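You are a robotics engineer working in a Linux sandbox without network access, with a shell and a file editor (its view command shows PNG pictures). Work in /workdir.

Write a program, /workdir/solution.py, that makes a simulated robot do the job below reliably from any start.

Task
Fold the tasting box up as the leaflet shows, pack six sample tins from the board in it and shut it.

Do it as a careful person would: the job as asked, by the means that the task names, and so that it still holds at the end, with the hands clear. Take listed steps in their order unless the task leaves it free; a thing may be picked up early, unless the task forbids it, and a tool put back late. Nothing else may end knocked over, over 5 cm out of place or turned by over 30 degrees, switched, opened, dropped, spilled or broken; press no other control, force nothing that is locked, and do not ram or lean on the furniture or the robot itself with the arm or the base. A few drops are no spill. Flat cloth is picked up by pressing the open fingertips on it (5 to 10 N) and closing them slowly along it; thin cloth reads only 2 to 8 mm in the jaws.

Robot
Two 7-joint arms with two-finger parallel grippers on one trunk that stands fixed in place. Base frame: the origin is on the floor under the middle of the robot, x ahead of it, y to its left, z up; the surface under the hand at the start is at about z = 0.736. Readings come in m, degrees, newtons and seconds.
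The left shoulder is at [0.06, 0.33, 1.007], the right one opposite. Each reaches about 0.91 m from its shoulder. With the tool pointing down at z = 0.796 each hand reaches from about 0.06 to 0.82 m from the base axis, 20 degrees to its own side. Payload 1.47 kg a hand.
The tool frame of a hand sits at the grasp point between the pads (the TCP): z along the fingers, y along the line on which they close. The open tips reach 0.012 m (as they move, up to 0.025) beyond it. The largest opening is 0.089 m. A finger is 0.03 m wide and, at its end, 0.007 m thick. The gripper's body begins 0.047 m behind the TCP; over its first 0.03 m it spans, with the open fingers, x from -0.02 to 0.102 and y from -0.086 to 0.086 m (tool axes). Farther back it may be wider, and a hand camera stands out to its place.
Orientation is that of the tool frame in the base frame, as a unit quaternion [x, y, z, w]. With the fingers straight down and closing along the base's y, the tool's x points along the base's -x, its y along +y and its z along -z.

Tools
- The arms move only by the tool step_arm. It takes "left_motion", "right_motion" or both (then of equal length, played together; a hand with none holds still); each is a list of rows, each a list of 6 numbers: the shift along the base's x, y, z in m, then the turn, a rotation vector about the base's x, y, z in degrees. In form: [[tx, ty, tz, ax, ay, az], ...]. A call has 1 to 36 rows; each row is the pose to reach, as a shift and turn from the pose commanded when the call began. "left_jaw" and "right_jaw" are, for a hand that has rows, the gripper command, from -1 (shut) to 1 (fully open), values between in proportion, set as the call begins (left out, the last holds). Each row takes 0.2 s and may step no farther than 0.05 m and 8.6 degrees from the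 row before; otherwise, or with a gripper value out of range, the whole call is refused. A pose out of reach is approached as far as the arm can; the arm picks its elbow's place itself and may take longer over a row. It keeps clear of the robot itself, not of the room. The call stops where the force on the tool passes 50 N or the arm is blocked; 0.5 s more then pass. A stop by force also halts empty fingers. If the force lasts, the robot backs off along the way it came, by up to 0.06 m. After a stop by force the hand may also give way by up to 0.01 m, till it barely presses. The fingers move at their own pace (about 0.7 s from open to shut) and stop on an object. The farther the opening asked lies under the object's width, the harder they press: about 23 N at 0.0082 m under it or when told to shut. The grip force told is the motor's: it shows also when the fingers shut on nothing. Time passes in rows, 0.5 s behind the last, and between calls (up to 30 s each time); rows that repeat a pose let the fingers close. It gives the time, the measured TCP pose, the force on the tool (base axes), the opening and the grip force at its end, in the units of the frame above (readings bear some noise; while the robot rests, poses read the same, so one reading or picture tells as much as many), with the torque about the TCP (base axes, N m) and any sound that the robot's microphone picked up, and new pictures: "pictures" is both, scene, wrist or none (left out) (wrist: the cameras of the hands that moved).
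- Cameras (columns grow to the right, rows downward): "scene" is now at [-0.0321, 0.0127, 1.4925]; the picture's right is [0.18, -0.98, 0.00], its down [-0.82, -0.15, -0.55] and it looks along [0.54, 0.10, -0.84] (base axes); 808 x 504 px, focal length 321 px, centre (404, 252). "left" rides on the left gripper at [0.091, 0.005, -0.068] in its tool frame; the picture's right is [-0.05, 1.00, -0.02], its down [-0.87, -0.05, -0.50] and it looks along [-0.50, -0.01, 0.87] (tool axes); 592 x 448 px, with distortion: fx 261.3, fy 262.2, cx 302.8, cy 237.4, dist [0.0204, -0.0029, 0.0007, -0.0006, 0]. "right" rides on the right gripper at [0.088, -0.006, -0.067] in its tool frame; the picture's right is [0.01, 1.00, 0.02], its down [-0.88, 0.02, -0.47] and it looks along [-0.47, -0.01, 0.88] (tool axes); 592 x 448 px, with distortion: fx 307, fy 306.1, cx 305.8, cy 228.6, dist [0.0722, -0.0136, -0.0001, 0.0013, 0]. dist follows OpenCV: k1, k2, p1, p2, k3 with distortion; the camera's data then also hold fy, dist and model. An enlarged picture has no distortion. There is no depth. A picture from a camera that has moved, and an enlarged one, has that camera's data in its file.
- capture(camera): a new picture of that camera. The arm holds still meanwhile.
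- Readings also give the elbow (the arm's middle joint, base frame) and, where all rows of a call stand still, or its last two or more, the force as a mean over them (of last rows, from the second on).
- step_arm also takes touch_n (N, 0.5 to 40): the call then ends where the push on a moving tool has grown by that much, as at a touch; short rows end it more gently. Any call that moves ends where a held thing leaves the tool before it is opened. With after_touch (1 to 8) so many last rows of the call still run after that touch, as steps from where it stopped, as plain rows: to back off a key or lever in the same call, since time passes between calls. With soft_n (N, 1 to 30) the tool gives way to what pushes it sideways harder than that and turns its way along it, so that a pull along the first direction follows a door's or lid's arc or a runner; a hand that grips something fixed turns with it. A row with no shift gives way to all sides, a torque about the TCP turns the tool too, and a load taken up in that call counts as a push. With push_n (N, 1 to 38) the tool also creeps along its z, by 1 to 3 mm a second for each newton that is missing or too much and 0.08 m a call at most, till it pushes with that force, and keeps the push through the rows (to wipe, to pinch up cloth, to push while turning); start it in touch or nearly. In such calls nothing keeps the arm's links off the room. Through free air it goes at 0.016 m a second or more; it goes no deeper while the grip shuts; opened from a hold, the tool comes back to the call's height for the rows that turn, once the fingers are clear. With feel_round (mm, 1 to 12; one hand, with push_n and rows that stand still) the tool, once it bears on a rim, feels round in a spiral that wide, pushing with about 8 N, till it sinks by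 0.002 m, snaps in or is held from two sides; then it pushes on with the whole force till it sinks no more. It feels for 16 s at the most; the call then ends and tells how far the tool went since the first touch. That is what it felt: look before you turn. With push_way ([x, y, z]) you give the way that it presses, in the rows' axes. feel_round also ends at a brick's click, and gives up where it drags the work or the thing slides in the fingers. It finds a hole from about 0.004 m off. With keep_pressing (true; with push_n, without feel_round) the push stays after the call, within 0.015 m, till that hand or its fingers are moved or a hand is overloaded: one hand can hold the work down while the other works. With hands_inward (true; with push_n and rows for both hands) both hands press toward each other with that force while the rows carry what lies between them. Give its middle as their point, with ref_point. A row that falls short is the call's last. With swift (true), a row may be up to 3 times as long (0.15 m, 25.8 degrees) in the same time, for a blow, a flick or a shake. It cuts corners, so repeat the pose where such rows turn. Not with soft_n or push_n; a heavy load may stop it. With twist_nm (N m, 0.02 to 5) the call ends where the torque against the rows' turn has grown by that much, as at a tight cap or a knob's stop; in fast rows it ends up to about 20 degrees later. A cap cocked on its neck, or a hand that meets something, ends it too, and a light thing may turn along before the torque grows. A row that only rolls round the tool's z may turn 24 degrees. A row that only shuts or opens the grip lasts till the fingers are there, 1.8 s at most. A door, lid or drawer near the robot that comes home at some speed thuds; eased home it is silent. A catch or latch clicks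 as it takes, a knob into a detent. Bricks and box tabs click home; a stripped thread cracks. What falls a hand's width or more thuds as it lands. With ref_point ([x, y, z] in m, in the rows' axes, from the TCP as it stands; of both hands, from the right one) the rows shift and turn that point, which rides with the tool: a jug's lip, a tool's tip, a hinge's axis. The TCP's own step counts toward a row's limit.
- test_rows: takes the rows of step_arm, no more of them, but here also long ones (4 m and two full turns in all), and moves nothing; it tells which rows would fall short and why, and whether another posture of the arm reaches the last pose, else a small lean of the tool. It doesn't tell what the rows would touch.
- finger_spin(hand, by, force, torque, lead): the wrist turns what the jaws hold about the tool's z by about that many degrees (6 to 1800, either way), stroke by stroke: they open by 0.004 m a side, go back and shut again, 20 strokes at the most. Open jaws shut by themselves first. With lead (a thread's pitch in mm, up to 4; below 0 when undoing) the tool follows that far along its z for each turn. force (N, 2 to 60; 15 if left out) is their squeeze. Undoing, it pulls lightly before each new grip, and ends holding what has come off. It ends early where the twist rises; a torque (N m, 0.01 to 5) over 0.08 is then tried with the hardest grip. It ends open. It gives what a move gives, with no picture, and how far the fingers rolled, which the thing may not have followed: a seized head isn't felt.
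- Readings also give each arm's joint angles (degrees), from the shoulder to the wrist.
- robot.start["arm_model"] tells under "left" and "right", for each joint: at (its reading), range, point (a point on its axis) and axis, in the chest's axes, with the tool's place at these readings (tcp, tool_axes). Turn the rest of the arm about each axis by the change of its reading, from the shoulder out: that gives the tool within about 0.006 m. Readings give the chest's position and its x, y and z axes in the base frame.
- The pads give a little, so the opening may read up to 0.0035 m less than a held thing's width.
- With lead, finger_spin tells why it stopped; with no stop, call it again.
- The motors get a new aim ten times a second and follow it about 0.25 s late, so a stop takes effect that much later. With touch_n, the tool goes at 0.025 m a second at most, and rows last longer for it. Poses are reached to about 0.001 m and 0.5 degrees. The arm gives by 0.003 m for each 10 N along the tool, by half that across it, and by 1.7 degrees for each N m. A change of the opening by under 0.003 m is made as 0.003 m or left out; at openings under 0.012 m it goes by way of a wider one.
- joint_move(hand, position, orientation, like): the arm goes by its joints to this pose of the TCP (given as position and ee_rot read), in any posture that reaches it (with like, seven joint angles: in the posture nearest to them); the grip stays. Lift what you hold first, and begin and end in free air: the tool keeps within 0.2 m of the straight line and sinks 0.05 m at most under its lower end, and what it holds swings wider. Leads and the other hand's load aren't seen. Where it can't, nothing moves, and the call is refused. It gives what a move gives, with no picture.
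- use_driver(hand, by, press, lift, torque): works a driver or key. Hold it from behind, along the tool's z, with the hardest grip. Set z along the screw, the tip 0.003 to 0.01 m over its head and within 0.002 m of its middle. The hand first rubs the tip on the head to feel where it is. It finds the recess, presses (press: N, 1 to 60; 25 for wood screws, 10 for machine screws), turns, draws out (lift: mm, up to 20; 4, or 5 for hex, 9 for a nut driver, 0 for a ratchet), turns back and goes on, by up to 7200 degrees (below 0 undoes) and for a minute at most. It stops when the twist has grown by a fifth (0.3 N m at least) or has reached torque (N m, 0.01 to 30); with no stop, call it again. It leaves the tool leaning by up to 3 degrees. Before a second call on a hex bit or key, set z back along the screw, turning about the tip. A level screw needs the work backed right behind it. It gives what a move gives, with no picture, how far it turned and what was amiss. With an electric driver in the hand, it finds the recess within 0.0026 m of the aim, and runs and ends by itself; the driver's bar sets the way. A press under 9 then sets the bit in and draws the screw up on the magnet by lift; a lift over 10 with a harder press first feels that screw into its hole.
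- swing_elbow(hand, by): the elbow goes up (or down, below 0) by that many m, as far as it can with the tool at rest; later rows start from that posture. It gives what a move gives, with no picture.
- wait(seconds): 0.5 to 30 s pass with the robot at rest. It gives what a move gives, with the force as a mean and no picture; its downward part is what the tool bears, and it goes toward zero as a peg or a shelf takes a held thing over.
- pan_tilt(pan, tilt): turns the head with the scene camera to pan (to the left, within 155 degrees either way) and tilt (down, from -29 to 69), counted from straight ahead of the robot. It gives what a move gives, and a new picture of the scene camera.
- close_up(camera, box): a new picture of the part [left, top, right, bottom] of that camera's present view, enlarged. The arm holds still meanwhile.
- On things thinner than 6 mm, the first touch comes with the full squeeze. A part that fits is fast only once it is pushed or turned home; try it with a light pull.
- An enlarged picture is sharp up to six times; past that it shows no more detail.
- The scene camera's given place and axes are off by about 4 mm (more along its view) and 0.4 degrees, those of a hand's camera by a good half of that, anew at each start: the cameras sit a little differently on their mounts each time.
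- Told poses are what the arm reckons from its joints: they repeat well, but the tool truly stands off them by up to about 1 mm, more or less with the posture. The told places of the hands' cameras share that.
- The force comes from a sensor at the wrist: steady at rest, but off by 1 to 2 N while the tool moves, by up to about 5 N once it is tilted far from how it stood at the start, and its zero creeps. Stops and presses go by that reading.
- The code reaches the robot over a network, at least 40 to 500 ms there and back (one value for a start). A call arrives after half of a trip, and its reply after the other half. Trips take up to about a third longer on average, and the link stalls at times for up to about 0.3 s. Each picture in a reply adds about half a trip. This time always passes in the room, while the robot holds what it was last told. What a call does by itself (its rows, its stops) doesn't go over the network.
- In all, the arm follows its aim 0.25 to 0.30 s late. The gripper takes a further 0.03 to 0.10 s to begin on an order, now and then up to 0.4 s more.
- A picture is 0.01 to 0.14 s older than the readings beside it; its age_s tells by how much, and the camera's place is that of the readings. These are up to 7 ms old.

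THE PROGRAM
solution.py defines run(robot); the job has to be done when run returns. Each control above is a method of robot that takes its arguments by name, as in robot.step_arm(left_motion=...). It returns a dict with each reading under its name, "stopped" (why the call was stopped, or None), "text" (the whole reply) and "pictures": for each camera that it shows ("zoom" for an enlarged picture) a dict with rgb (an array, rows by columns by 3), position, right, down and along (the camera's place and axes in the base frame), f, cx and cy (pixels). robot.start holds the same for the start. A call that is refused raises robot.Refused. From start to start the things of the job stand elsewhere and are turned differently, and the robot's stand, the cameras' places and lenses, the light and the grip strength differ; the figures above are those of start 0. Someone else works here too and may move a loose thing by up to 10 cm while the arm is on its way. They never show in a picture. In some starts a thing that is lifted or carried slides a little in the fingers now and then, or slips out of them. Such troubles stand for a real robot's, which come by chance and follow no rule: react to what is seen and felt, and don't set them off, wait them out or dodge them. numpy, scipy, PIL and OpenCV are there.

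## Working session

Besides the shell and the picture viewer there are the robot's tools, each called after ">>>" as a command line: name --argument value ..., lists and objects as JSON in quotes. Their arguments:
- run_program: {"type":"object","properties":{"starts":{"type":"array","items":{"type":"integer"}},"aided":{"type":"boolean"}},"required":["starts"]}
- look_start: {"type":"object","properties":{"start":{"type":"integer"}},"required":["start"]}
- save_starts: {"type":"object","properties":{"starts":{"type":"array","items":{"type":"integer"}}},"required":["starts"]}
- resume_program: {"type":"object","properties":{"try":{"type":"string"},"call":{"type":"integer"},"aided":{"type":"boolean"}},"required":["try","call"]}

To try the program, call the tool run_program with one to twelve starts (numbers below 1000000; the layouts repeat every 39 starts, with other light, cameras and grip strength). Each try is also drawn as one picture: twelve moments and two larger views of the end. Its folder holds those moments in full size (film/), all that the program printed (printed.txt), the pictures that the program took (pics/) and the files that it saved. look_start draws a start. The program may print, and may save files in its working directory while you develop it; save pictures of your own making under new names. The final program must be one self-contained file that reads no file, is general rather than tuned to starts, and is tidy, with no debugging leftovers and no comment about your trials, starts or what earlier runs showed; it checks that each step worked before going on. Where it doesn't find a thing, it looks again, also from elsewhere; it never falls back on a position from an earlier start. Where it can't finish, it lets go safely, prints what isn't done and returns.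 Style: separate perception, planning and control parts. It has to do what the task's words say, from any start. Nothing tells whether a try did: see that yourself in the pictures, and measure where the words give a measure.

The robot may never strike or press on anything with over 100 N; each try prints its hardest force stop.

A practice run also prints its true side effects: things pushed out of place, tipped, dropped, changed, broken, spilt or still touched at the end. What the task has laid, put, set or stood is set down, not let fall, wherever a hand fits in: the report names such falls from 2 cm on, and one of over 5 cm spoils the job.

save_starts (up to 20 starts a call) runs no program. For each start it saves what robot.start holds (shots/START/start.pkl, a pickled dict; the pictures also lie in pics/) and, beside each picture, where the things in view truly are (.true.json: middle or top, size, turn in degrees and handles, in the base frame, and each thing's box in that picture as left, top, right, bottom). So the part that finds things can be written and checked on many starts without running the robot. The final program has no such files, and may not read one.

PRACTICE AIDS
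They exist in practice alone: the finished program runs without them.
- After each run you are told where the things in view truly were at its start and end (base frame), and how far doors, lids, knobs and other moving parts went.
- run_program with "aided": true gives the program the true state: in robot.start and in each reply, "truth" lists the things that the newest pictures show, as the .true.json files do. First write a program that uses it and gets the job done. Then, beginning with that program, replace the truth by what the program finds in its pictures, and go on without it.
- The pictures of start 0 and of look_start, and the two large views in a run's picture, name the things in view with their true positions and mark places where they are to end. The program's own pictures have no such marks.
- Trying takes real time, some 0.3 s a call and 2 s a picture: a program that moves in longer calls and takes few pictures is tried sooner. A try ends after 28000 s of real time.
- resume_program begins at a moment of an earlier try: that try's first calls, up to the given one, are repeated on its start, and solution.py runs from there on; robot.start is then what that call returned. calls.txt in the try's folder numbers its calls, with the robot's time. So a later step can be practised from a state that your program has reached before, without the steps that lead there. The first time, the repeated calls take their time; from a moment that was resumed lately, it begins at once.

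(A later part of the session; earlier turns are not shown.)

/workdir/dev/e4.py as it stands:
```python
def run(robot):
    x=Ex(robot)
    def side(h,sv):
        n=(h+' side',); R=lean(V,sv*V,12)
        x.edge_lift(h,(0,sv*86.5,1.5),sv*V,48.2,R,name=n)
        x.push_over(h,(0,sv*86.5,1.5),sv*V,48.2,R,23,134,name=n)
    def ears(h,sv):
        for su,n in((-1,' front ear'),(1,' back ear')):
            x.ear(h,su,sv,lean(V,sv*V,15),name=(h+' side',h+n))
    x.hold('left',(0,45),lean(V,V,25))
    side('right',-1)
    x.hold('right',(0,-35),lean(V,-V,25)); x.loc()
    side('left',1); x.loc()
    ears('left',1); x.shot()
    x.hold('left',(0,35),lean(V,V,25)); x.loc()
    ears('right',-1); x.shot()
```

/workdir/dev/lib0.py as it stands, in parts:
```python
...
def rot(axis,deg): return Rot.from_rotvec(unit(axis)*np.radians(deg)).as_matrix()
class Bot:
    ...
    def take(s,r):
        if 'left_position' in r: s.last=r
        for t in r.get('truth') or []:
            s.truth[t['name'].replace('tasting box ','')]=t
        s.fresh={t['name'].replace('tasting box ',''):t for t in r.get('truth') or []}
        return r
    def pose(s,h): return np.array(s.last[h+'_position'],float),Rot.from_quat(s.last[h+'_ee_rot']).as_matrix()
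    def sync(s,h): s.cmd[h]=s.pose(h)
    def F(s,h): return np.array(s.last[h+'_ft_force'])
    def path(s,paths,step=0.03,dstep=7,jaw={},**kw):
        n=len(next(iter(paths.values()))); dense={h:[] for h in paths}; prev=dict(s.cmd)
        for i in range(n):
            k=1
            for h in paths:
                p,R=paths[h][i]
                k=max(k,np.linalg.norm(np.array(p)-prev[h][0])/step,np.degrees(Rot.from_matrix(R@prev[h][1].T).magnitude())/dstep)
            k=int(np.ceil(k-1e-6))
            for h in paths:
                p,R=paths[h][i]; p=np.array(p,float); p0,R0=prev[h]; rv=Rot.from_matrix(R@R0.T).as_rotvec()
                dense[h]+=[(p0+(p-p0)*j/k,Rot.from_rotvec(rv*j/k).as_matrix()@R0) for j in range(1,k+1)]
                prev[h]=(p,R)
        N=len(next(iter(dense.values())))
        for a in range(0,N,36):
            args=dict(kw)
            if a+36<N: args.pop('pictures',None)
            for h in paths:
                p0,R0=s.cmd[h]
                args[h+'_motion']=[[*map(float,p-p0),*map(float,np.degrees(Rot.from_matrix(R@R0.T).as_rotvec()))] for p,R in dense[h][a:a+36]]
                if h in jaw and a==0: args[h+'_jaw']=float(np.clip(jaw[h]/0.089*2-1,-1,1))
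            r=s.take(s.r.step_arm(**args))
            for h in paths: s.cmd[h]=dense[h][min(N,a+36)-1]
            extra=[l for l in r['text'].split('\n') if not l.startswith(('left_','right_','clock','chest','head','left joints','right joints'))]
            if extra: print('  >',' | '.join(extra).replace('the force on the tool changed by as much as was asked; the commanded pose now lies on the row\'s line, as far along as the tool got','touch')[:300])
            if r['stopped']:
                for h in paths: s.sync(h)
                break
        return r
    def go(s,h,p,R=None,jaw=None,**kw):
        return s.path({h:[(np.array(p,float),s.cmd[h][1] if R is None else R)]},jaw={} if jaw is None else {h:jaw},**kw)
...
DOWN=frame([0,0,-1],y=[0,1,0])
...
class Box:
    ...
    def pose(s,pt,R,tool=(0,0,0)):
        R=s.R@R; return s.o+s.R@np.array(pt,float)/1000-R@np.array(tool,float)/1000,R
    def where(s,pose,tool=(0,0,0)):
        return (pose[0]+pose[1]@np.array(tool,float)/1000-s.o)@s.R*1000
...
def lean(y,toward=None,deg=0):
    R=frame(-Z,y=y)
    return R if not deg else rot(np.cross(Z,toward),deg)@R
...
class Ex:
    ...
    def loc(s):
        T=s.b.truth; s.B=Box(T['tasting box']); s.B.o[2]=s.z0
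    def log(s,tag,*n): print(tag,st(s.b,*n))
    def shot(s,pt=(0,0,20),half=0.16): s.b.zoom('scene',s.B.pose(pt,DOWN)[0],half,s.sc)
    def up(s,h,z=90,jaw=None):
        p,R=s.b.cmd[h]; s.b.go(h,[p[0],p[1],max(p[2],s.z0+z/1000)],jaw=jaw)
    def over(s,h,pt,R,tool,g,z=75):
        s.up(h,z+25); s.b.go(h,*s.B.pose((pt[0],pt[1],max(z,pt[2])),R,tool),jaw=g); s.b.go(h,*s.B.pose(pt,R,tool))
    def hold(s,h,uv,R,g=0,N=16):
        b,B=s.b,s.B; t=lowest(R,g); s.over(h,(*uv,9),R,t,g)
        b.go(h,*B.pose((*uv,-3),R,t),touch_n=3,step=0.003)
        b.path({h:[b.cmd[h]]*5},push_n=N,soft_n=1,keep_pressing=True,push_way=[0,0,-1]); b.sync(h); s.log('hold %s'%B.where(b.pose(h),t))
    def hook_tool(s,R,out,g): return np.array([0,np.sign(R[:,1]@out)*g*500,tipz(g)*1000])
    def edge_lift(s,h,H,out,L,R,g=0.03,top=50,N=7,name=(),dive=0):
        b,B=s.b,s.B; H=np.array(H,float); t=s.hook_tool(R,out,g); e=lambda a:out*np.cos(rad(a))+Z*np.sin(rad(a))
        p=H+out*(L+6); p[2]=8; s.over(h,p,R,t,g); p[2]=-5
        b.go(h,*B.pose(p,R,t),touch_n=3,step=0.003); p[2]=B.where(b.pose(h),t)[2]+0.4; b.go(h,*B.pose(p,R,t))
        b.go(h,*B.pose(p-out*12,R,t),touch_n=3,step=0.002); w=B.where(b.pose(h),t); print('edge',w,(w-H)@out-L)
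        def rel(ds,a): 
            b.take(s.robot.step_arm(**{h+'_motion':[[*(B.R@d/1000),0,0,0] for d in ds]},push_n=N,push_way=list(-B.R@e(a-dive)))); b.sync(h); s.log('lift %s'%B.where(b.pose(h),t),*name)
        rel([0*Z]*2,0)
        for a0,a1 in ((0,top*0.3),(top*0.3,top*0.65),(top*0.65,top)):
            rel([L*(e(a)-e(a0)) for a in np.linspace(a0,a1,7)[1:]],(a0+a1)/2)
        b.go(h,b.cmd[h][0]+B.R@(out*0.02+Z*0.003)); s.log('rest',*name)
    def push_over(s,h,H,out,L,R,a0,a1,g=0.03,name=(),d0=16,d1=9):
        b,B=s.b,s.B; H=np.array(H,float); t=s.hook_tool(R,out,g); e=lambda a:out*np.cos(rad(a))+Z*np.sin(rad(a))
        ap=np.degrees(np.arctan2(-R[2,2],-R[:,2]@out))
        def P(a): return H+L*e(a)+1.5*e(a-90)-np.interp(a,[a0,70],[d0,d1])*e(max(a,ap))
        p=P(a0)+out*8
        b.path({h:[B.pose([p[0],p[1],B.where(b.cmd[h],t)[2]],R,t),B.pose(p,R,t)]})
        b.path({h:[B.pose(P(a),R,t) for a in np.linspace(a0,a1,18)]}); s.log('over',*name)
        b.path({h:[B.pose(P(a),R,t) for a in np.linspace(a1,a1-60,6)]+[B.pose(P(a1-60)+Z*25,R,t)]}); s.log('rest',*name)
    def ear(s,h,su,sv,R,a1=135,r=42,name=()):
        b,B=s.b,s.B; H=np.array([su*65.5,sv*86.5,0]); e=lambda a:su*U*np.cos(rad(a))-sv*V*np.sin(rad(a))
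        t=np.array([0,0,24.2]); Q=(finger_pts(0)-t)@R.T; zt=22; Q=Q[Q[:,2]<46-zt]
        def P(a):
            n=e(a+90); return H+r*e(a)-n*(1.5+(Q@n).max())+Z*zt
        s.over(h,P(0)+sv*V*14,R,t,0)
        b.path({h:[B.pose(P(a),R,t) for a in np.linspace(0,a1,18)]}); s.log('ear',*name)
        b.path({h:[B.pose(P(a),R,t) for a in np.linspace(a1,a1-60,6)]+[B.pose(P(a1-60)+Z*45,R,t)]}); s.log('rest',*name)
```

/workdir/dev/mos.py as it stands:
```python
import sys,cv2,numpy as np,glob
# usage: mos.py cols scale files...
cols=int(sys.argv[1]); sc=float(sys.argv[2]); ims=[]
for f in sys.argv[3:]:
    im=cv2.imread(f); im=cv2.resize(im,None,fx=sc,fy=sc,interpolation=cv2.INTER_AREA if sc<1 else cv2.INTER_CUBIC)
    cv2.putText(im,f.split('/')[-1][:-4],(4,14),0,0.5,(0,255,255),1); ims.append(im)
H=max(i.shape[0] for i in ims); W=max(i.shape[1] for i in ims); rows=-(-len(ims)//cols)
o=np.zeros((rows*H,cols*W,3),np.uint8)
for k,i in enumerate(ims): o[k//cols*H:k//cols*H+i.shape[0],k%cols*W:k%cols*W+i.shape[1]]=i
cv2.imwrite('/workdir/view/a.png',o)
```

View /workdir/runs/010_start2/film.png

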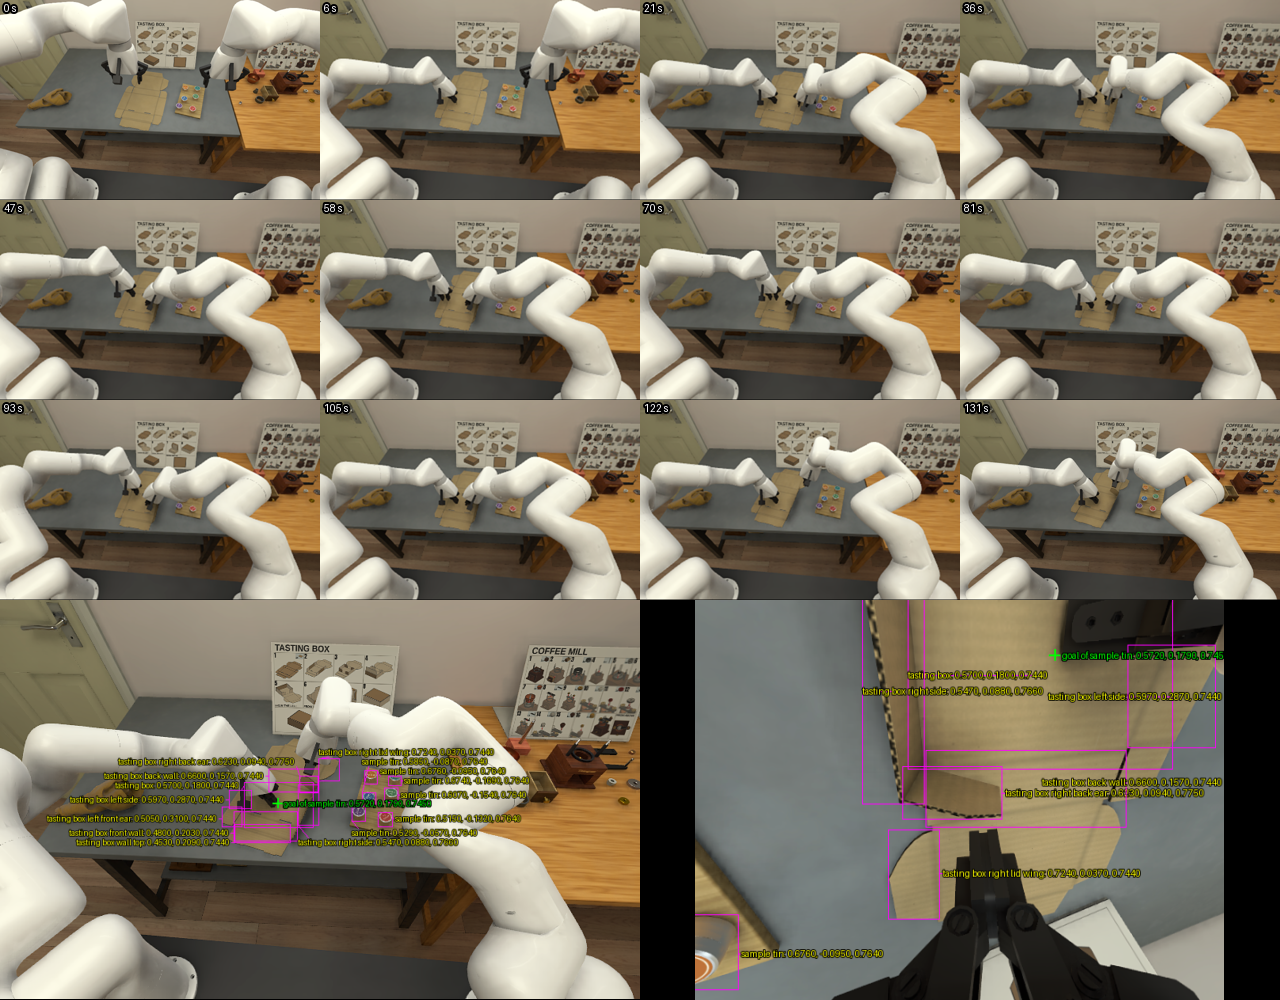

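```bash
cd /workdir
python3 - <<'E'
s=open('/workdir/dev/lib0.py').read()
s=s.replace("p,R=s.b.cmd[h]; s.b.go(h,[p[0],p[1],max(p[2],s.z0+z/1000)],jaw=jaw)","p,R=s.b.cmd[h]; s.b.go(h,[p[0],p[1],max(p[2],s.z0+z/1000)],jaw=jaw); s.b.sync(h)")
s=s.replace("jaw=g); s.b.go(h,*s.B.pose(pt,R,tool))","jaw=g)\n        if s.b.go(h,*s.B.pose(pt,R,tool),touch_n=6)['stopped']: s.shot(); raise Exception('bump')")
s=s.replace("H=np.array([su*65.5,sv*86.5,0]); e=","H=np.array([su*65.5,sv*96.5,0]); e=")
s=s.replace("s.over(h,P(0)+sv*V*14,R,t,0)","s.over(h,P(0)+sv*V*22,R,t,0)")
s=s.replace("a1-60","a1-80")
s=s.replace("'left joints','right joints'","'left joints','right joints','stops so far'")
open('/workdir/dev/lib0.py','w').write(s)
s=open('/workdir/dev/e4.py').read()
s+='''    x.up('right'); x.up('left',150); x.b.go('right',x.b.cmd['right'][0]+[0,-0.15,0.05]); x.b.go('left',x.b.cmd['left'][0]+[0,0.15,0]); x.shot()
'''
open('/workdir/dev/e4.py','w').write(s)
E
cat dev/lib0.py dev/e4.py > solution.py
```

```text
(no output)
```

>>> run_program --starts '[2]' --aided true

```text
start 2: the program ran to its end; ended at 158 s after 71 calls; force stops 0; side effects: none; picture: runs/011_start2/film.png
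truly, at the start (base frame, m): tasting box middle [0.552, 0.159, 0.744], turned -97.0 degrees; sample tin middle [0.529, -0.057, 0.764], turned -16.0 degrees; tasting box inside top [0.553, 0.159, 0.745], turned -97.0 degrees; sample tin middle [0.676, -0.095, 0.764], turned 92.0 degrees; sample tin middle [0.515, -0.132, 0.764], turned 132.0 degrees; sample tin middle [0.585, -0.087, 0.764], turned -33.0 degrees; sample tin middle [0.674, -0.169, 0.764], turned -41.0 degrees; sample tin middle [0.607, -0.154, 0.764], turned -102.0 degrees; tasting box wall top middle [0.432, 0.174, 0.744], turned to -0.0 degrees (shut 90.0, open 0.0); tasting box inner wall middle [0.405, 0.177, 0.744], turned to 0.0 degrees (shut 90.0, open 0.0); tasting box front wall middle [0.459, 0.17, 0.744], turned to -0.0 degrees (shut 90.0, open 0.0); tasting box right front ear middle [0.444, 0.061, 0.744], turned to -0.0 degrees (shut 90.0, open 0.0); tasting box left front ear middle [0.471, 0.28, 0.744], turned to -0.0 degrees (shut 90.0, open 0.0); tasting box right side middle [0.538, 0.049, 0.744], turned to 0.0 degrees (shut 90.0, open 0.0); tasting box left side middle [0.565, 0.269, 0.744], turned to 0.0 degrees (shut 90.0, open 0.0); board middle [0.599, -0.129, 0.747], turned -102.0 degrees
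truly, at the end (base frame, m): tasting box middle [0.552, 0.16, 0.744], turned -97.0 degrees; sample tin middle [0.529, -0.057, 0.764], turned -16.0 degrees; tasting box inside top [0.553, 0.159, 0.745], turned -97.0 degrees; sample tin middle [0.676, -0.095, 0.764], turned 92.0 degrees; sample tin middle [0.515, -0.132, 0.764], turned 132.0 degrees; sample tin middle [0.585, -0.087, 0.764], turned -33.0 degrees; sample tin middle [0.674, -0.169, 0.764], turned -41.0 degrees; sample tin middle [0.607, -0.154, 0.764], turned -102.0 degrees; tasting box left side middle [0.564, 0.256, 0.765], turned to 63.6 degrees (shut 90.0, open 0.0); board middle [0.599, -0.129, 0.747], turned -102.0 degrees; tasting box left front ear middle [0.485, 0.241, 0.777], turned to 68.4 degrees (shut 90.0, open 0.0); tasting box left back ear middle [0.636, 0.224, 0.776], turned to 68.3 degrees (shut 90.0, open 0.0); tasting box right back ear middle [0.63, 0.039, 0.744], turned to 0.0 degrees (shut 90.0, open 0.0); tasting box right lid wing middle [0.722, 0.038, 0.744], turned to 0.0 degrees (shut 90.0, open 0.0); tasting box right side middle [0.538, 0.05, 0.744], turned to 0.0 degrees (shut 90.0, open 0.0); tasting box front wall middle [0.459, 0.171, 0.744], turned to 0.0 degrees (shut 90.0, open 0.0)
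truly, parts that move: tasting box wall top turns from 90 (shut) to 0 (open) degrees: -0 at the start, -0 to -0 on the way, 0 at the end; tasting box inner wall turns from 90 (shut) to 0 (open) degrees: 0 at the start, 0 to 0 on the way, -0 at the end; tasting box front wall turns from 90 (shut) to 0 (open) degrees: -0 at the start, -0 to -0 on the way, 0 at the end; tasting box right front ear turns from 90 (shut) to 0 (open) degrees: -0 at the start, -0 to -0 on the way, 0 at the end; tasting box left front ear turns from 90 (shut) to 0 (open) degrees: -0 at the start, -0 to 132.7 on the way, 68.4 at the end; tasting box right side turns from 90 (shut) to 0 (open) degrees: 0 at the start, 0 to 0 on the way, 0 at the end; tasting box left side turns from 90 (shut) to 0 (open) degrees: 0 at the start, 0 to 129 on the way, 63.6 at the end; tasting box back wall turns from 90 (shut) to 0 (open) degrees: -0 at the start, -0 to -0 on the way, -0 at the end
de=-0.0 box [0.552, 0.159, 0.744] -97.0 0 FL [-1.0, 0.7, 15.9] FR [0.2, 0.0, -0.1] t=33.5
over right side=-0.0 box [0.552, 0.159, 0.744] -97.0 0 FL [-0.8, 0.7, 16.1] FR [-0.1, 0.6, 0.2] t=39.7
rest right side=-0.0 box [0.552, 0.159, 0.744] -97.0 0 FL [-0.8, 0.5, 15.9] FR [-0.5, 0.1, 0.1] t=42.2
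  > stopped in row 4 (right hand): touch
hold [  0.6 -34.    0.3]  box [0.552, 0.159, 0.744] -97.0 0 FL [-0.2, 0.4, 15.4] FR [-2.0, -0.8, 14.7] t=52.2
  > stopped in row 5 (left hand): touch
  > stopped in row 6 (left hand): touch
edge [ -0.4 133.7   1.5] -1.0235211710856476
lift [ -0.5 133.4   1.5] left side=0.0 box [0.552, 0.159, 0.744] -97.0 0 FL [-0.1, 5.4, 0.3] FR [-2.9, -1.5, 16.5] t=65.1
lift [  0.  131.5  12.4] left side=13.5 box [0.552, 0.159, 0.744] -97.0 0 FL [0.8, 6.6, -2.1] FR [-3.1, -1.7, 16.6] t=67.2
lift [  0.5 119.3  26.9] left side=6.8 box [0.553, 0.158, 0.744] -97.0 0 FL [0.3, 0.1, -0.1] FR [-2.7, -1.8, 16.4] t=69.4
lift [ 0.1 96.1 25.6] left side=6.8 box [0.553, 0.158, 0.744] -97.0 0 FL [0.4, -0.2, -0.2] FR [-2.5, -1.7, 16.4] t=71.5
rest left side=6.8 box [0.553, 0.158, 0.744] -97.0 0 FL [0.4, -0.2, -0.3] FR [-2.3, -1.5, 16.2] t=72.8
over left side=129.0 box [0.553, 0.158, 0.744] -97.0 0 FL [0.5, 1.4, 2.6] FR [-2.6, -2.0, 16.6] t=78.6
rest left side=66.4 box [0.553, 0.158, 0.744] -97.0 0 FL [0.2, -0.5, 0.1] FR [-2.8, -2.3, 16.9] t=81.1
ear left side=67.7 left front ear=132.7 box [0.553, 0.158, 0.744] -97.0 0 FL [-0.1, -0.2, -0.5] FR [-2.2, -1.6, 16.4] t=91.6
rest left side=64.5 left front ear=68.5 box [0.553, 0.158, 0.744] -97.0 0 FL [0.5, -0.1, -0.6] FR [-1.9, -1.3, 16.0] t=94.1
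ear left side=67.8 left back ear=132.2 box [0.553, 0.158, 0.744] -97.0 0 FL [1.1, 0.1, 0.2] FR [-2.0, -1.7, 16.4] t=105.4
rest left side=65.3 left back ear=68.3 box [0.553, 0.158, 0.744] -97.0 0 FL [0.6, 0.0, 0.0] FR [-1.3, -1.1, 15.7] t=107.9
  > stopped in row 4 (left hand): touch
hold [ 1.8 35.4  0.9]  box [0.553, 0.158, 0.744] -97.0 0 FL [0.9, -1.1, 13.9] FR [-1.6, -1.3, 16.1] t=119.7
ear right side=0.0 right front ear=0.0 box [0.553, 0.158, 0.744] -97.0 0 FL [-1.0, -0.3, 17.0] FR [-0.2, 0.5, 0.3] t=132.5
rest right side=None right front ear=0.0 box [0.553, 0.158, 0.744] -97.0 0 FL [-0.7, -0.4, 16.8] FR [0.0, 0.2, -0.1] t=135.2
ear right side=0.0 right back ear=0.0 box [0.553, 0.158, 0.744] -97.0 0 FL [0.0, -0.8, 15.1] FR [0.3, 0.2, 0.2] t=146.7
rest right side=None right back ear=0.0 box [0.553, 0.158, 0.744] -97.0 0 FL [-0.8, -0.3, 17.0] FR [0.1, 0.3, 0.0] t=149.4
```

```bash
cd /workdir && head -10 runs/011_start2/printed.txt; cat runs/011_start2/calls.txt | sed 's/ s step_arm//' | head -22| tr '\n' ';'
```

```text
  > stopped in row 4 (left hand): touch
hold [ 0.5 45.2  1.2]  box [0.552, 0.159, 0.744] -97.0 0 FL [-0.7, 0.6, 14.3] FR [0.2, 0.4, 0.1] t=11.6
  > stopped in row 5 (right hand): touch
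  > stopped in row 6 (right hand): touch
edge [   0.  -131.9    2.6] -2.8036392121901628
lift [   0.7 -129.     3.1] right side=-0.0 box [0.552, 0.159, 0.744] -97.0 0 FL [-0.8, 0.9, 16.1] FR [-0.1, -3.3, 5.3] t=25.9
lift [  -0.5 -113.1   12. ] right side=-0.0 box [0.552, 0.159, 0.744] -97.0 0 FL [-1.1, 0.8, 16.0] FR [0.0, 0.1, 0.1] t=28.0
lift [ -0.8 -89.8  17.8] right side=-0.0 box [0.552, 0.159, 0.744] -97.0 0 FL [-0.8, 0.9, 15.9] FR [0.1, 0.0, 0.2] t=30.1
lift [ -0.6 -67.6  17.9] right side=-0.0 box [0.552, 0.159, 0.744] -97.0 0 FL [-0.9, 0.7, 16.0] FR [-0.1, 0.8, 0.4] t=32.2
rest right side=-0.0 box [0.552, 0.159, 0.744] -97.0 0 FL [-1.0, 0.7, 15.9] FR [0.2, 0.0, -0.1] t=33.5
1 0.2 s capture;2 1.6;3 4.4;4 7.9;5 9.7;6 11.6;7 12.8;8 15.9;9 19.5;10 21.3;11 22.5;12 24.6;13 25.9;14 28.0;15 30.1;16 32.2;17 33.5;18 35.2;19 39.7;20 42.2;21 43.4;22 45.0;
```

```bash
cd /workdir
python3 - <<'E'
s=open('/workdir/dev/lib0.py').read()
a=s.index("        p=H+out*(L+6); p[2]=8"); e=s.index("        def rel(ds,a)")
s=s[:a]+'''        p=H+out*(L+5); p[2]=6; s.over(h,p,R,t,g); p[2]=-3
        b.go(h,*B.pose(p,R,t),touch_n=3,step=0.0015); s.log('table %s'%B.where(b.pose(h),t))
        b.path({h:[b.cmd[h]]*4},push_n=2.5,push_way=[0,0,-1]); s.log('seat %s'%B.where(b.pose(h),t))
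        b.take(s.robot.step_arm(**{h+'_motion':[[*(B.R@(-out*d+0.4*Z)/1000),0,0,0] for d in np.arange(1,14)*0.8]},touch_n=4)); w=B.where(b.pose(h),t); s.log('edge %s %.1f'%(w,(w-H)@out-L))
'''+s[e:]
open('/workdir/dev/lib0.py','w').write(s)
s=open('/workdir/dev/e4.py').read()
s=s.replace("    x.hold('left',(0,45),lean(V,V,25))\n","").replace("lean(V,sv*V,12)","lean(V,sv*V,8)").replace("R,name=n)","R,g=0.036,name=n)").replace("R,23,134,name=n)","R,22,140,g=0.036,name=n)").replace("lean(V,sv*V,15),name","lean(V,sv*V,15),a1=155,name")
open('/workdir/dev/e4.py','w').write(s)
E
cat dev/lib0.py dev/e4.py > solution.py
```

```text
(no output)
```

>>> resume_program --try "011_start2" --call 6 --aided true

```text
start 2: the program ran to its end; ended at 162 s after 66 calls; force stops 0; side effects: none; picture: runs/012_start2/film.png
truly, at the start (base frame, m): tasting box middle [0.552, 0.159, 0.744], turned -97.0 degrees; sample tin middle [0.529, -0.057, 0.764], turned -16.0 degrees; tasting box inside top [0.553, 0.159, 0.745], turned -97.0 degrees; sample tin middle [0.676, -0.095, 0.764], turned 92.0 degrees; sample tin middle [0.515, -0.132, 0.764], turned 132.0 degrees; sample tin middle [0.585, -0.087, 0.764], turned -33.0 degrees; sample tin middle [0.674, -0.169, 0.764], turned -41.0 degrees; sample tin middle [0.607, -0.154, 0.764], turned -102.0 degrees; tasting box wall top middle [0.432, 0.174, 0.744], turned to -0.0 degrees (shut 90.0, open 0.0); tasting box inner wall middle [0.405, 0.177, 0.744], turned to 0.0 degrees (shut 90.0, open 0.0); tasting box front wall middle [0.459, 0.17, 0.744], turned to -0.0 degrees (shut 90.0, open 0.0); tasting box right front ear middle [0.444, 0.061, 0.744], turned to -0.0 degrees (shut 90.0, open 0.0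); tasting box left front ear middle [0.471, 0.28, 0.744], turned to -0.0 degrees (shut 90.0, open 0.0); tasting box right side middle [0.538, 0.049, 0.744], turned to 0.0 degrees (shut 90.0, open 0.0); tasting box left side middle [0.565, 0.269, 0.744], turned to 0.0 degrees (shut 90.0, open 0.0); board middle [0.599, -0.129, 0.747], turned -102.0 degrees
truly, at the end (base frame, m): tasting box middle [0.552, 0.16, 0.744], turned -97.0 degrees; sample tin middle [0.529, -0.057, 0.764], turned -16.0 degrees; tasting box inside top [0.554, 0.16, 0.745], turned -97.0 degrees; sample tin middle [0.676, -0.095, 0.764], turned 92.0 degrees; sample tin middle [0.515, -0.132, 0.764], turned 132.0 degrees; sample tin middle [0.585, -0.087, 0.764], turned -33.0 degrees; sample tin middle [0.674, -0.169, 0.764], turned -41.0 degrees; sample tin middle [0.607, -0.154, 0.764], turned -102.0 degrees; tasting box left side middle [0.564, 0.257, 0.765], turned to 64.1 degrees (shut 90.0, open 0.0); board middle [0.599, -0.129, 0.747], turned -102.0 degrees; tasting box left front ear middle [0.489, 0.24, 0.778], turned to 77.8 degrees (shut 90.0, open 0.0); tasting box right back ear middle [0.631, 0.04, 0.744], turned to 0.0 degrees (shut 90.0, open 0.0); tasting box left back ear middle [0.632, 0.224, 0.777], turned to 77.8 degrees (shut 90.0, open 0.0); tasting box right lid wing middle [0.723, 0.039, 0.744], turned to 0.0 degrees (shut 90.0, open 0.0); tasting box right side middle [0.539, 0.05, 0.744], turned to 0.1 degrees (shut 90.0, open 0.0); tasting box front wall middle [0.46, 0.172, 0.744], turned to 0.0 degrees (shut 90.0, open 0.0)
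truly, parts that move: tasting box wall top turns from 90 (shut) to 0 (open) degrees: -0 at the start, -0 to -0 on the way, -0 at the end; tasting box inner wall turns from 90 (shut) to 0 (open) degrees: 0 at the start, 0 to 0 on the way, -0 at the end; tasting box front wall turns from 90 (shut) to 0 (open) degrees: -0 at the start, -0 to -0 on the way, 0 at the end; tasting box right front ear turns from 90 (shut) to 0 (open) degrees: -0 at the start, -0 to -0 on the way, 0 at the end; tasting box left front ear turns from 90 (shut) to 0 (open) degrees: -0 at the start, -1.3 to 149.6 on the way, 77.8 at the end; tasting box right side turns from 90 (shut) to 0 (open) degrees: 0 at the start, 0 to 9 on the way, 0.1 at the end; tasting box left side turns from 90 (shut) to 0 (open) degrees: 0 at the start, 0 to 135.1 on the way, 64.1 at the end; tasting box back wall turns from 90 (shut) to 0 (open) degrees: -0 at the start, -0 to -0 on the way, 0 at the end
97.0 0 FL [-0.3, 1.8, 16.0] FR [-0.1, 0.2, -0.4] t=45.1
  > stopped in row 4 (right hand): touch
hold [ -0.  -34.    0.1]  box [0.553, 0.16, 0.744] -97.0 0 FL [-0.1, 1.6, 15.6] FR [-1.6, -1.2, 14.8] t=56.0
  > stopped in row 5 (left hand): touch
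table [ -0.3 139.8   1.1]  box [0.553, 0.16, 0.744] -97.0 0 FL [0.3, -0.1, -0.2] FR [-1.8, -1.2, 15.0] t=64.7
seat [  0.8 139.7   0.9]  box [0.553, 0.16, 0.744] -97.0 0 FL [-0.3, -0.1, 2.0] FR [-1.6, -1.2, 15.0] t=66.4
edge [  0.2 134.4   1. ] -0.3  box [0.553, 0.16, 0.744] -97.0 0 FL [0.7, 1.1, 0.1] FR [-1.6, -1.1, 15.0] t=69.4
lift [  0.3 133.9   0.9] left side=0.0 box [0.553, 0.16, 0.744] -97.0 0 FL [-1.2, 4.8, 2.8] FR [-1.4, -1.1, 14.9] t=70.7
lift [  0.3 132.   11.3] left side=12.6 box [0.553, 0.16, 0.744] -97.0 0 FL [1.5, 6.9, -1.8] FR [-2.0, -1.6, 15.2] t=72.8
lift [  0.4 120.5  25.8] left side=5.9 box [0.553, 0.159, 0.744] -97.0 0 FL [0.4, -0.5, 0.2] FR [-1.9, -1.8, 15.1] t=74.9
lift [ 0.5 97.9 25. ] left side=5.9 box [0.553, 0.16, 0.744] -97.0 0 FL [0.3, -0.1, 0.3] FR [-2.1, -1.9, 15.4] t=77.1
rest left side=5.9 box [0.553, 0.16, 0.744] -97.0 0 FL [0.4, -0.6, -0.4] FR [-2.4, -2.5, 16.0] t=78.2
over left side=135.1 box [0.553, 0.159, 0.744] -97.0 0 FL [0.0, 1.9, 4.5] FR [-2.1, -2.2, 15.5] t=84.1
rest left side=70.0 box [0.553, 0.159, 0.744] -97.0 0 FL [0.1, -0.3, -0.2] FR [-1.5, -1.9, 14.9] t=86.4
ear left side=66.2 left front ear=149.6 box [0.553, 0.159, 0.744] -97.0 0 FL [-0.4, -0.5, -0.3] FR [-1.9, -2.0, 15.5] t=97.6
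rest left side=65.6 left front ear=77.9 box [0.553, 0.159, 0.744] -97.0 0 FL [0.6, 0.1, -0.3] FR [-1.5, -1.5, 15.0] t=100.1
ear left side=64.3 left back ear=147.9 box [0.554, 0.159, 0.744] -97.0 0 FL [0.6, -0.6, 0.1] FR [-1.2, -1.3, 14.9] t=111.5
rest left side=64.1 left back ear=77.9 box [0.554, 0.159, 0.744] -97.0 0 FL [0.5, -0.3, -0.4] FR [-1.0, -0.5, 15.3] t=114.0
  > stopped in row 4 (left hand): touch
hold [ 0.2 35.1  1. ]  box [0.554, 0.159, 0.744] -97.0 0 FL [0.2, -0.2, 14.2] FR [-0.8, -0.3, 15.1] t=125.0
ear right side=0.1 right front ear=0.0 box [0.554, 0.159, 0.744] -97.0 0 FL [-0.5, 0.3, 16.5] FR [0.0, 0.4, 0.1] t=136.6
rest right side=None right front ear=0.0 box [0.554, 0.159, 0.744] -97.0 0 FL [-0.5, 0.4, 16.2] FR [-0.4, 0.2, 0.4] t=139.1
ear right side=0.1 right back ear=0.0 box [0.554, 0.159, 0.744] -97.0 0 FL [-0.8, 0.4, 16.8] FR [0.5, 0.3, 0.0] t=150.6
rest right side=None right back ear=0.0 box [0.554, 0.159, 0.744] -97.0 0 FL [-0.9, 0.3, 16.8] FR [0.1, 0.1, 0.1] t=153.2
```

```bash
cd /workdir; d=$(ls -d runs/* | tail -1); grep -v touch $d/printed.txt | head -18;  tail -8 $d/calls.txt | tr '\n' ';'; python3 dev/mos.py 2 0.8 $d/pics/*zoom.png
```

```text
table [   0.5 -139.9    0.3]  box [0.552, 0.159, 0.744] -97.0 0 FL [-1.0, 0.7, 15.9] FR [-0.1, 0.2, 0.4] t=22.6
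seat [   0.6 -139.7    0.3]  box [0.552, 0.159, 0.744] -97.0 0 FL [-0.9, 0.7, 15.8] FR [-0.9, -0.1, 3.3] t=24.3
edge [  -0.4 -135.     0.4] 0.3  box [0.552, 0.159, 0.744] -97.0 0 FL [-0.9, 0.8, 15.9] FR [-0.8, -0.2, 2.1] t=26.9
lift [   0.5 -133.6    0.3] right side=0.1 box [0.552, 0.159, 0.744] -97.0 0 FL [-1.1, 0.8, 15.8] FR [-4.5, -5.0, 5.4] t=28.4
lift [   0.8 -132.4    7.8] right side=9.0 box [0.552, 0.159, 0.744] -97.0 0 FL [-1.1, 1.1, 16.1] FR [-1.8, -6.6, -1.3] t=30.5
lift [   0.1 -113.4   22.5] right side=0.1 box [0.553, 0.16, 0.744] -97.0 0 FL [-1.0, 2.2, 16.4] FR [-0.2, 0.3, 0.2] t=32.6
lift [  0.1 -90.9  20.8] right side=0.1 box [0.553, 0.16, 0.744] -97.0 0 FL [-0.7, 2.0, 16.0] FR [-0.3, -0.1, 0.1] t=34.7
rest right side=0.1 box [0.553, 0.16, 0.744] -97.0 0 FL [-0.7, 2.2, 16.3] FR [-0.2, 0.1, -0.2] t=36.7
over right side=0.1 box [0.553, 0.16, 0.744] -97.0 0 FL [-0.5, 1.9, 16.0] FR [-0.3, 0.2, 0.0] t=42.8
rest right side=0.1 box [0.553, 0.16, 0.744] -97.0 0 FL [-0.3, 1.8, 16.0] FR [-0.1, 0.2, -0.4] t=45.1
hold [ -0.  -34.    0.1]  box [0.553, 0.16, 0.744] -97.0 0 FL [-0.1, 1.6, 15.6] FR [-1.6, -1.2, 14.8] t=56.0
table [ -0.3 139.8   1.1]  box [0.553, 0.16, 0.744] -97.0 0 FL [0.3, -0.1, -0.2] FR [-1.8, -1.2, 15.0] t=64.7
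seat [  0.8 139.7   0.9]  box [0.553, 0.16, 0.744] -97.0 0 FL [-0.3, -0.1, 2.0] FR [-1.6, -1.2, 15.0] t=66.4
edge [  0.2 134.4   1. ] -0.3  box [0.553, 0.16, 0.744] -97.0 0 FL [0.7, 1.1, 0.1] FR [-1.6, -1.1, 15.0] t=69.4
lift [  0.3 133.9   0.9] left side=0.0 box [0.553, 0.16, 0.744] -97.0 0 FL [-1.2, 4.8, 2.8] FR [-1.4, -1.1, 14.9] t=70.7
lift [  0.3 132.   11.3] left side=12.6 box [0.553, 0.16, 0.744] -97.0 0 FL [1.5, 6.9, -1.8] FR [-2.0, -1.6, 15.2] t=72.8
lift [  0.4 120.5  25.8] left side=5.9 box [0.553, 0.159, 0.744] -97.0 0 FL [0.4, -0.5, 0.2] FR [-1.9, -1.8, 15.1] t=74.9
lift [ 0.5 97.9 25. ] left side=5.9 box [0.553, 0.16, 0.744] -97.0 0 FL [0.3, -0.1, 0.3] FR [-2.1, -1.9, 15.4] t=77.1
65 150.6 s step_arm;66 153.2 s step_arm;67 153.5 s close_up;68 154.8 s step_arm;69 156.7 s step_arm;70 159.0 s step_arm;71 161.0 s step_arm;72 161.3 s close_up;
```

View /workdir/view/a.png

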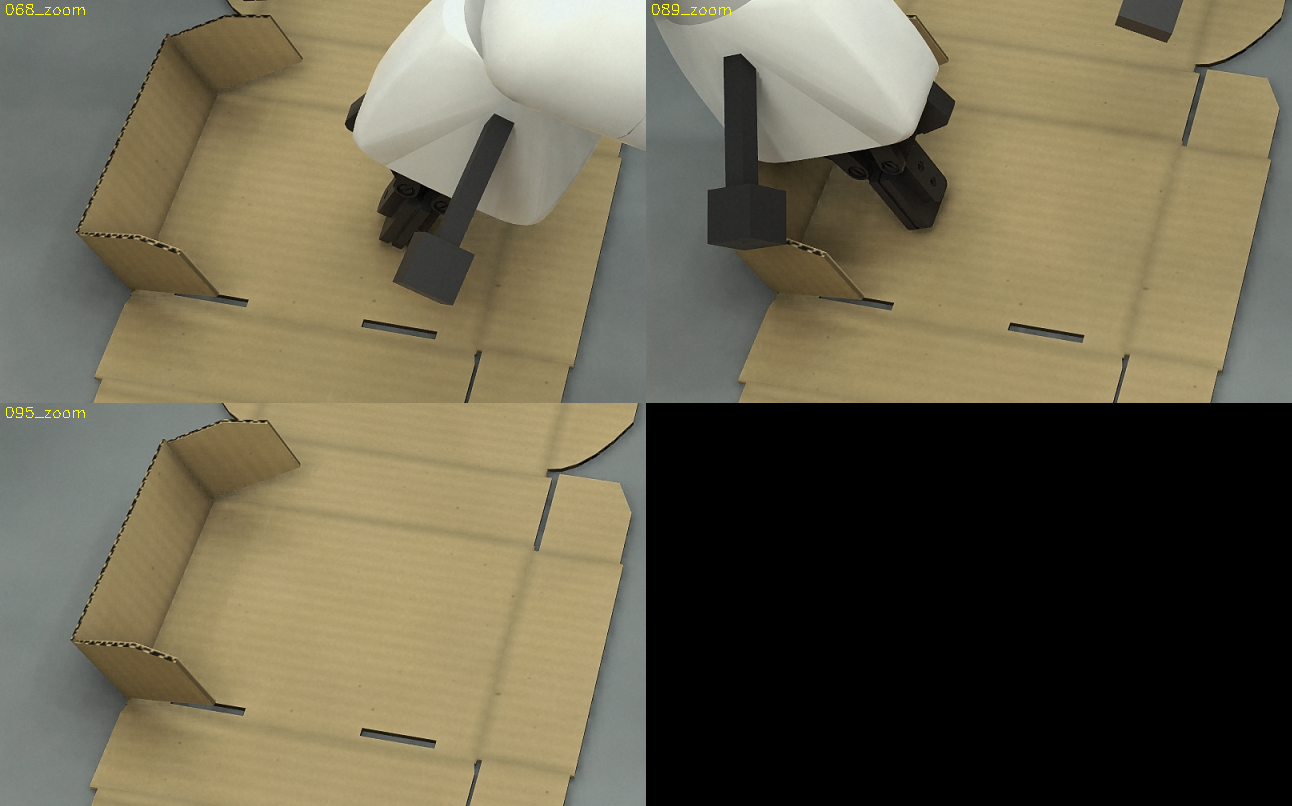

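```bash
cd /workdir
grep -n " 125.0" runs/012_start2/calls.txt; python3 - <<'E'
s=open('/workdir/dev/lib0.py').read()
a=s.index("        rel([0*Z]*2,0)"); e=s.index("        b.go(h,b.cmd[h][0]+B.R@(out*0.02")
s=s[:a]+'''        rel([0.4*Z]*4+[L*(e(a)-e(0)) for a in np.linspace(0,top,13)[1:]],min(top/3,10))
        if np.linalg.norm(b.F(h))<2: raise Exception('slipped')
'''+s[e:]
s=s.replace("top=50,N=7","top=45,N=11")
open('/workdir/dev/lib0.py','w').write(s)
E
cat > dev/e5.py <<'E'
def run(robot):
    x=Ex(robot); h='right'; sv=-1
    n=(h+' side',); R=lean(V,sv*V,8)
    x.edge_lift(h,(0,sv*86.5,1.5),sv*V,48.2,R,g=0.036,name=n)
    x.push_over(h,(0,sv*86.5,1.5),sv*V,48.2,R,15,138,g=0.036,name=n,d0=10,d1=8)
    for su,n in((1,' back ear'),(-1,' front ear')):
        x.ear(h,su,sv,lean(V,sv*V,15),a1=148,name=(h+' side',h+n))
    x.hold('right',(22,-25),lean(V,-V+0.3*U,25)); x.loc()
    n=('front wall','wall top','inner wall'); R=lean(U,-U,8)
    x.edge_lift('left',(-69,0,1.5),-U,99.5,R,g=0.036,name=n,top=35,N=7)
    x.shot()
E
cat dev/lib0.py dev/e5.py > solution.py
```

```text
56:56 125.0 s step_arm
```

```bash
cd /workdir
python3 - <<'E'
s=open('/workdir/dev/lib0.py').read()
s=s.replace("s.up(h,z+25); s.b.go(h,*s.B.pose((pt[0],pt[1],max(z,pt[2])),R,tool),jaw=g)","s.up(h,z+25); s.travel(h,*s.B.pose((pt[0],pt[1],max(z,pt[2])),R,tool),jaw=g)")
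s+='''    def travel(s,h,p,R,jaw=None):
        b=s.b; p0,R0=b.cmd[h]; sh=np.array([0.06,0.33 if h=='left' else -0.33,0]); p=np.array(p,float)
        def split(R):
            ax=np.cross(-Z,R[:,2]); n=np.linalg.norm(ax); tv=ax/max(n,1e-9)*np.arctan2(n,-R[2,2]); x=Rot.from_rotvec(-tv).apply(R[:,0]); return tv,np.degrees(np.arctan2(x[1],x[0]))
        az=lambda p,R:np.degrees(np.arctan2(*(p-0.247*R[:,2]-sh)[1::-1]))
        t0,y0=split(R0); t1,y1=split(R); j=b.last[h+'_joint angles'][6]*(1 if h=='left' else -1)-(az(p,R)-az(p0,R0))
        dy=(y1-y0+j+180)%360-180-j
        def at(f,k): return (p0+(p-p0)*f,Rot.from_rotvec(t0+(t1-t0)*f).as_matrix()@rot(Z,y0+dy*k+180)@DOWN)
        J={} if jaw is None else {h:jaw}
        if abs(dy)<40: return b.path({h:[at(1,1)]},jaw=J)
        b.path({h:[at(1,0)]},jaw=J)
        n=int(abs(dy)//170)+1
        for i in range(n): b.path({h:[at(1,(i+1)/n)]},dstep=20,swift=True)
        print('turned',dy,b.last[h+'_joint angles'])
'''
open('/workdir/dev/lib0.py','w').write(s)
E
cat dev/lib0.py dev/e5.py > solution.py
```

```text
(no output)
```

>>> resume_program --try "012_start2" --call 56 --aided true

```text
start 2: the program crashed; ended at 214 s after 36 calls; force stops 0; side effects: taster is still touched; picture: runs/013_start2/film.png
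truly, at the start (base frame, m): tasting box middle [0.552, 0.159, 0.744], turned -97.0 degrees; sample tin middle [0.529, -0.057, 0.764], turned -16.0 degrees; tasting box inside top [0.553, 0.159, 0.745], turned -97.0 degrees; sample tin middle [0.676, -0.095, 0.764], turned 92.0 degrees; sample tin middle [0.515, -0.132, 0.764], turned 132.0 degrees; sample tin middle [0.585, -0.087, 0.764], turned -33.0 degrees; sample tin middle [0.674, -0.169, 0.764], turned -41.0 degrees; sample tin middle [0.607, -0.154, 0.764], turned -102.0 degrees; tasting box wall top middle [0.432, 0.174, 0.744], turned to -0.0 degrees (shut 90.0, open 0.0); tasting box inner wall middle [0.405, 0.177, 0.744], turned to 0.0 degrees (shut 90.0, open 0.0); tasting box front wall middle [0.459, 0.17, 0.744], turned to -0.0 degrees (shut 90.0, open 0.0); tasting box right front ear middle [0.444, 0.061, 0.744], turned to -0.0 degrees (shut 90.0, open 0.0); tasting box left front ear middle [0.471, 0.28, 0.744], turned to -0.0 degrees (shut 90.0, open 0.0); tasting box right side middle [0.538, 0.049, 0.744], turned to 0.0 degrees (shut 90.0, open 0.0); tasting box left side middle [0.565, 0.269, 0.744], turned to 0.0 degrees (shut 90.0, open 0.0); board middle [0.599, -0.129, 0.747], turned -102.0 degrees
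truly, at the end (base frame, m): tasting box middle [0.557, 0.161, 0.744], turned -97.0 degrees; sample tin middle [0.529, -0.057, 0.764], turned -16.0 degrees; tasting box inside top [0.558, 0.161, 0.745], turned -97.0 degrees; sample tin middle [0.676, -0.095, 0.764], turned 92.0 degrees; sample tin middle [0.515, -0.132, 0.764], turned 132.0 degrees; sample tin middle [0.585, -0.087, 0.764], turned -33.0 degrees; sample tin middle [0.674, -0.169, 0.764], turned -41.0 degrees; sample tin middle [0.607, -0.154, 0.764], turned -102.0 degrees; tasting box right side middle [0.545, 0.066, 0.766], turned to 66.2 degrees (shut 90.0, open 0.0); tasting box right back ear middle [0.619, 0.082, 0.776], turned to 78.4 degrees (shut 90.0, open 0.0); tasting box wall top middle [0.437, 0.176, 0.744], turned to -0.3 degrees (shut 90.0, open 0.0); tasting box inner wall middle [0.41, 0.179, 0.744], turned to -0.3 degrees (shut 90.0, open 0.0); tasting box front wall middle [0.464, 0.173, 0.744], turned to 0.5 degrees (shut 90.0, open 0.0); tasting box right front ear middle [0.476, 0.1, 0.777], turned to 76.0 degrees (shut 90.0, open 0.0); tasting box back wall middle [0.649, 0.15, 0.744], turned to 0.0 degrees (shut 90.0, open 0.0); tasting box left front ear middle [0.494, 0.241, 0.778], turned to 77.8 degrees (shut 90.0, open 0.0)
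truly, parts that move: tasting box wall top turns from 90 (shut) to 0 (open) degrees: -0 at the start, -0.3 to -0 on the way, -0.3 at the end; tasting box inner wall turns from 90 (shut) to 0 (open) degrees: 0 at the start, -0.3 to 0 on the way, -0.3 at the end; tasting box front wall turns from 90 (shut) to 0 (open) degrees: -0 at the start, -0 to 0.5 on the way, 0.5 at the end; tasting box right front ear turns from 90 (shut) to 0 (open) degrees: -0 at the start, -1.6 to 145.7 on the way, 76 at the end; tasting box left front ear turns from 90 (shut) to 0 (open) degrees: -0 at the start, -1.3 to 149.6 on the way, 77.8 at the end; tasting box right side turns from 90 (shut) to 0 (open) degrees: 0 at the start, 0 to 135.4 on the way, 66.2 at the end; tasting box left side turns from 90 (shut) to 0 (open) degrees: 0 at the start, 0 to 135.1 on the way, 64.1 at the end; tasting box back wall turns from 90 (shut) to 0 (open) degrees: 0 at the start, 0 to 0 on the way, 0 at the end
, 0.744] -97.0 0 FL [-0.8, 0.4, 16.5] FR [-0.2, 0.3, 2.3] t=136.3
edge [  -0.2 -133.4    0.6] -1.3  box [0.554, 0.159, 0.744] -97.0 0 FL [-0.5, 0.3, 16.3] FR [0.0, -0.3, 0.9] t=139.2
lift [   2.  -116.7   32. ] right side=40.8 box [0.555, 0.162, 0.744] -97.0 0 FL [-0.1, 4.1, 15.9] FR [-2.0, -8.3, 2.7] t=143.4
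rest right side=15.6 box [0.555, 0.162, 0.744] -97.0 0 FL [-0.2, 4.0, 15.8] FR [-0.2, 0.2, -0.1] t=144.6
over right side=135.4 box [0.555, 0.162, 0.744] -97.0 0 FL [0.2, 4.0, 15.3] FR [-1.7, -3.8, 2.7] t=150.6
rest right side=70.1 box [0.555, 0.162, 0.744] -97.0 0 FL [0.0, 4.0, 15.5] FR [0.2, 0.0, 0.6] t=153.1
ear right side=65.0 right back ear=146.2 box [0.555, 0.162, 0.744] -97.0 0 FL [0.3, 3.3, 15.5] FR [0.3, 0.3, 0.6] t=164.4
rest right side=64.9 right back ear=78.4 box [0.555, 0.162, 0.744] -97.0 0 FL [0.3, 3.2, 15.3] FR [0.3, -0.2, 0.1] t=166.9
ear right side=66.7 right front ear=145.7 box [0.555, 0.162, 0.744] -97.0 0 FL [0.2, 3.0, 15.4] FR [-0.1, 0.6, 1.3] t=178.5
rest right side=66.2 right front ear=76.1 box [0.555, 0.162, 0.744] -97.0 0 FL [-0.2, 2.5, 16.8] FR [-0.1, 0.1, 0.3] t=181.0
  > stopped in row 4 (right hand): touch
hold [ 22.2 -24.3   0.2]  box [0.555, 0.162, 0.744] -97.0 0 FL [0.4, 2.4, 16.4] FR [-1.3, -0.5, 14.4] t=191.6
turned 269.92581303193674 [46.3, -12.3, -22.9, 154.1, -14.1, 30.4, 118.4]
  > stopped in row 6 (left hand): touch
table [-172.9   -0.4    1.1]  box [0.555, 0.162, 0.744] -97.0 0 FL [1.0, -0.5, 0.2] FR [-2.0, -0.8, 16.2] t=206.3
seat [-172.5   -0.4    1.1]  box [0.555, 0.162, 0.744] -97.0 0 FL [0.7, 0.1, 2.2] FR [-1.9, -0.8, 16.2] t=208.0
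edge [-170.8    0.     1. ] 2.3  box [0.555, 0.162, 0.744] -97.0 0 FL [0.5, -0.2, -0.2] FR [-1.9, -0.7, 16.3] t=210.0
lift [-141.6   -0.1   55.9] front wall=0.5 wall top=-0.3 inner wall=-0.3 box [0.557, 0.161, 0.744] -97.0 0 FL [0.5, -0.5, 0.0] FR [0.2, 0.0, 15.3] t=214.1
Traceback (most recent call last):
  File "solution.py", line 165, in run
    x.edge_lift('left',(-69,0,1.5),-U,99.5,R,g=0.036,name=n,top=35,N=7)
    ~~~~~~~~~~~^^^^^^^^^^^^^^^^^^^^^^^^^^^^^^^^^^^^^^^^^^^^^^^^^^^^^^^^
  File "solution.py", line 124, in edge_lift
    if np.linalg.norm(b.F(h))<2: raise Exception('slipped')
                                 ^^^^^^^^^^^^^^^^^^^^^^^^^^
Exception: slipped
```

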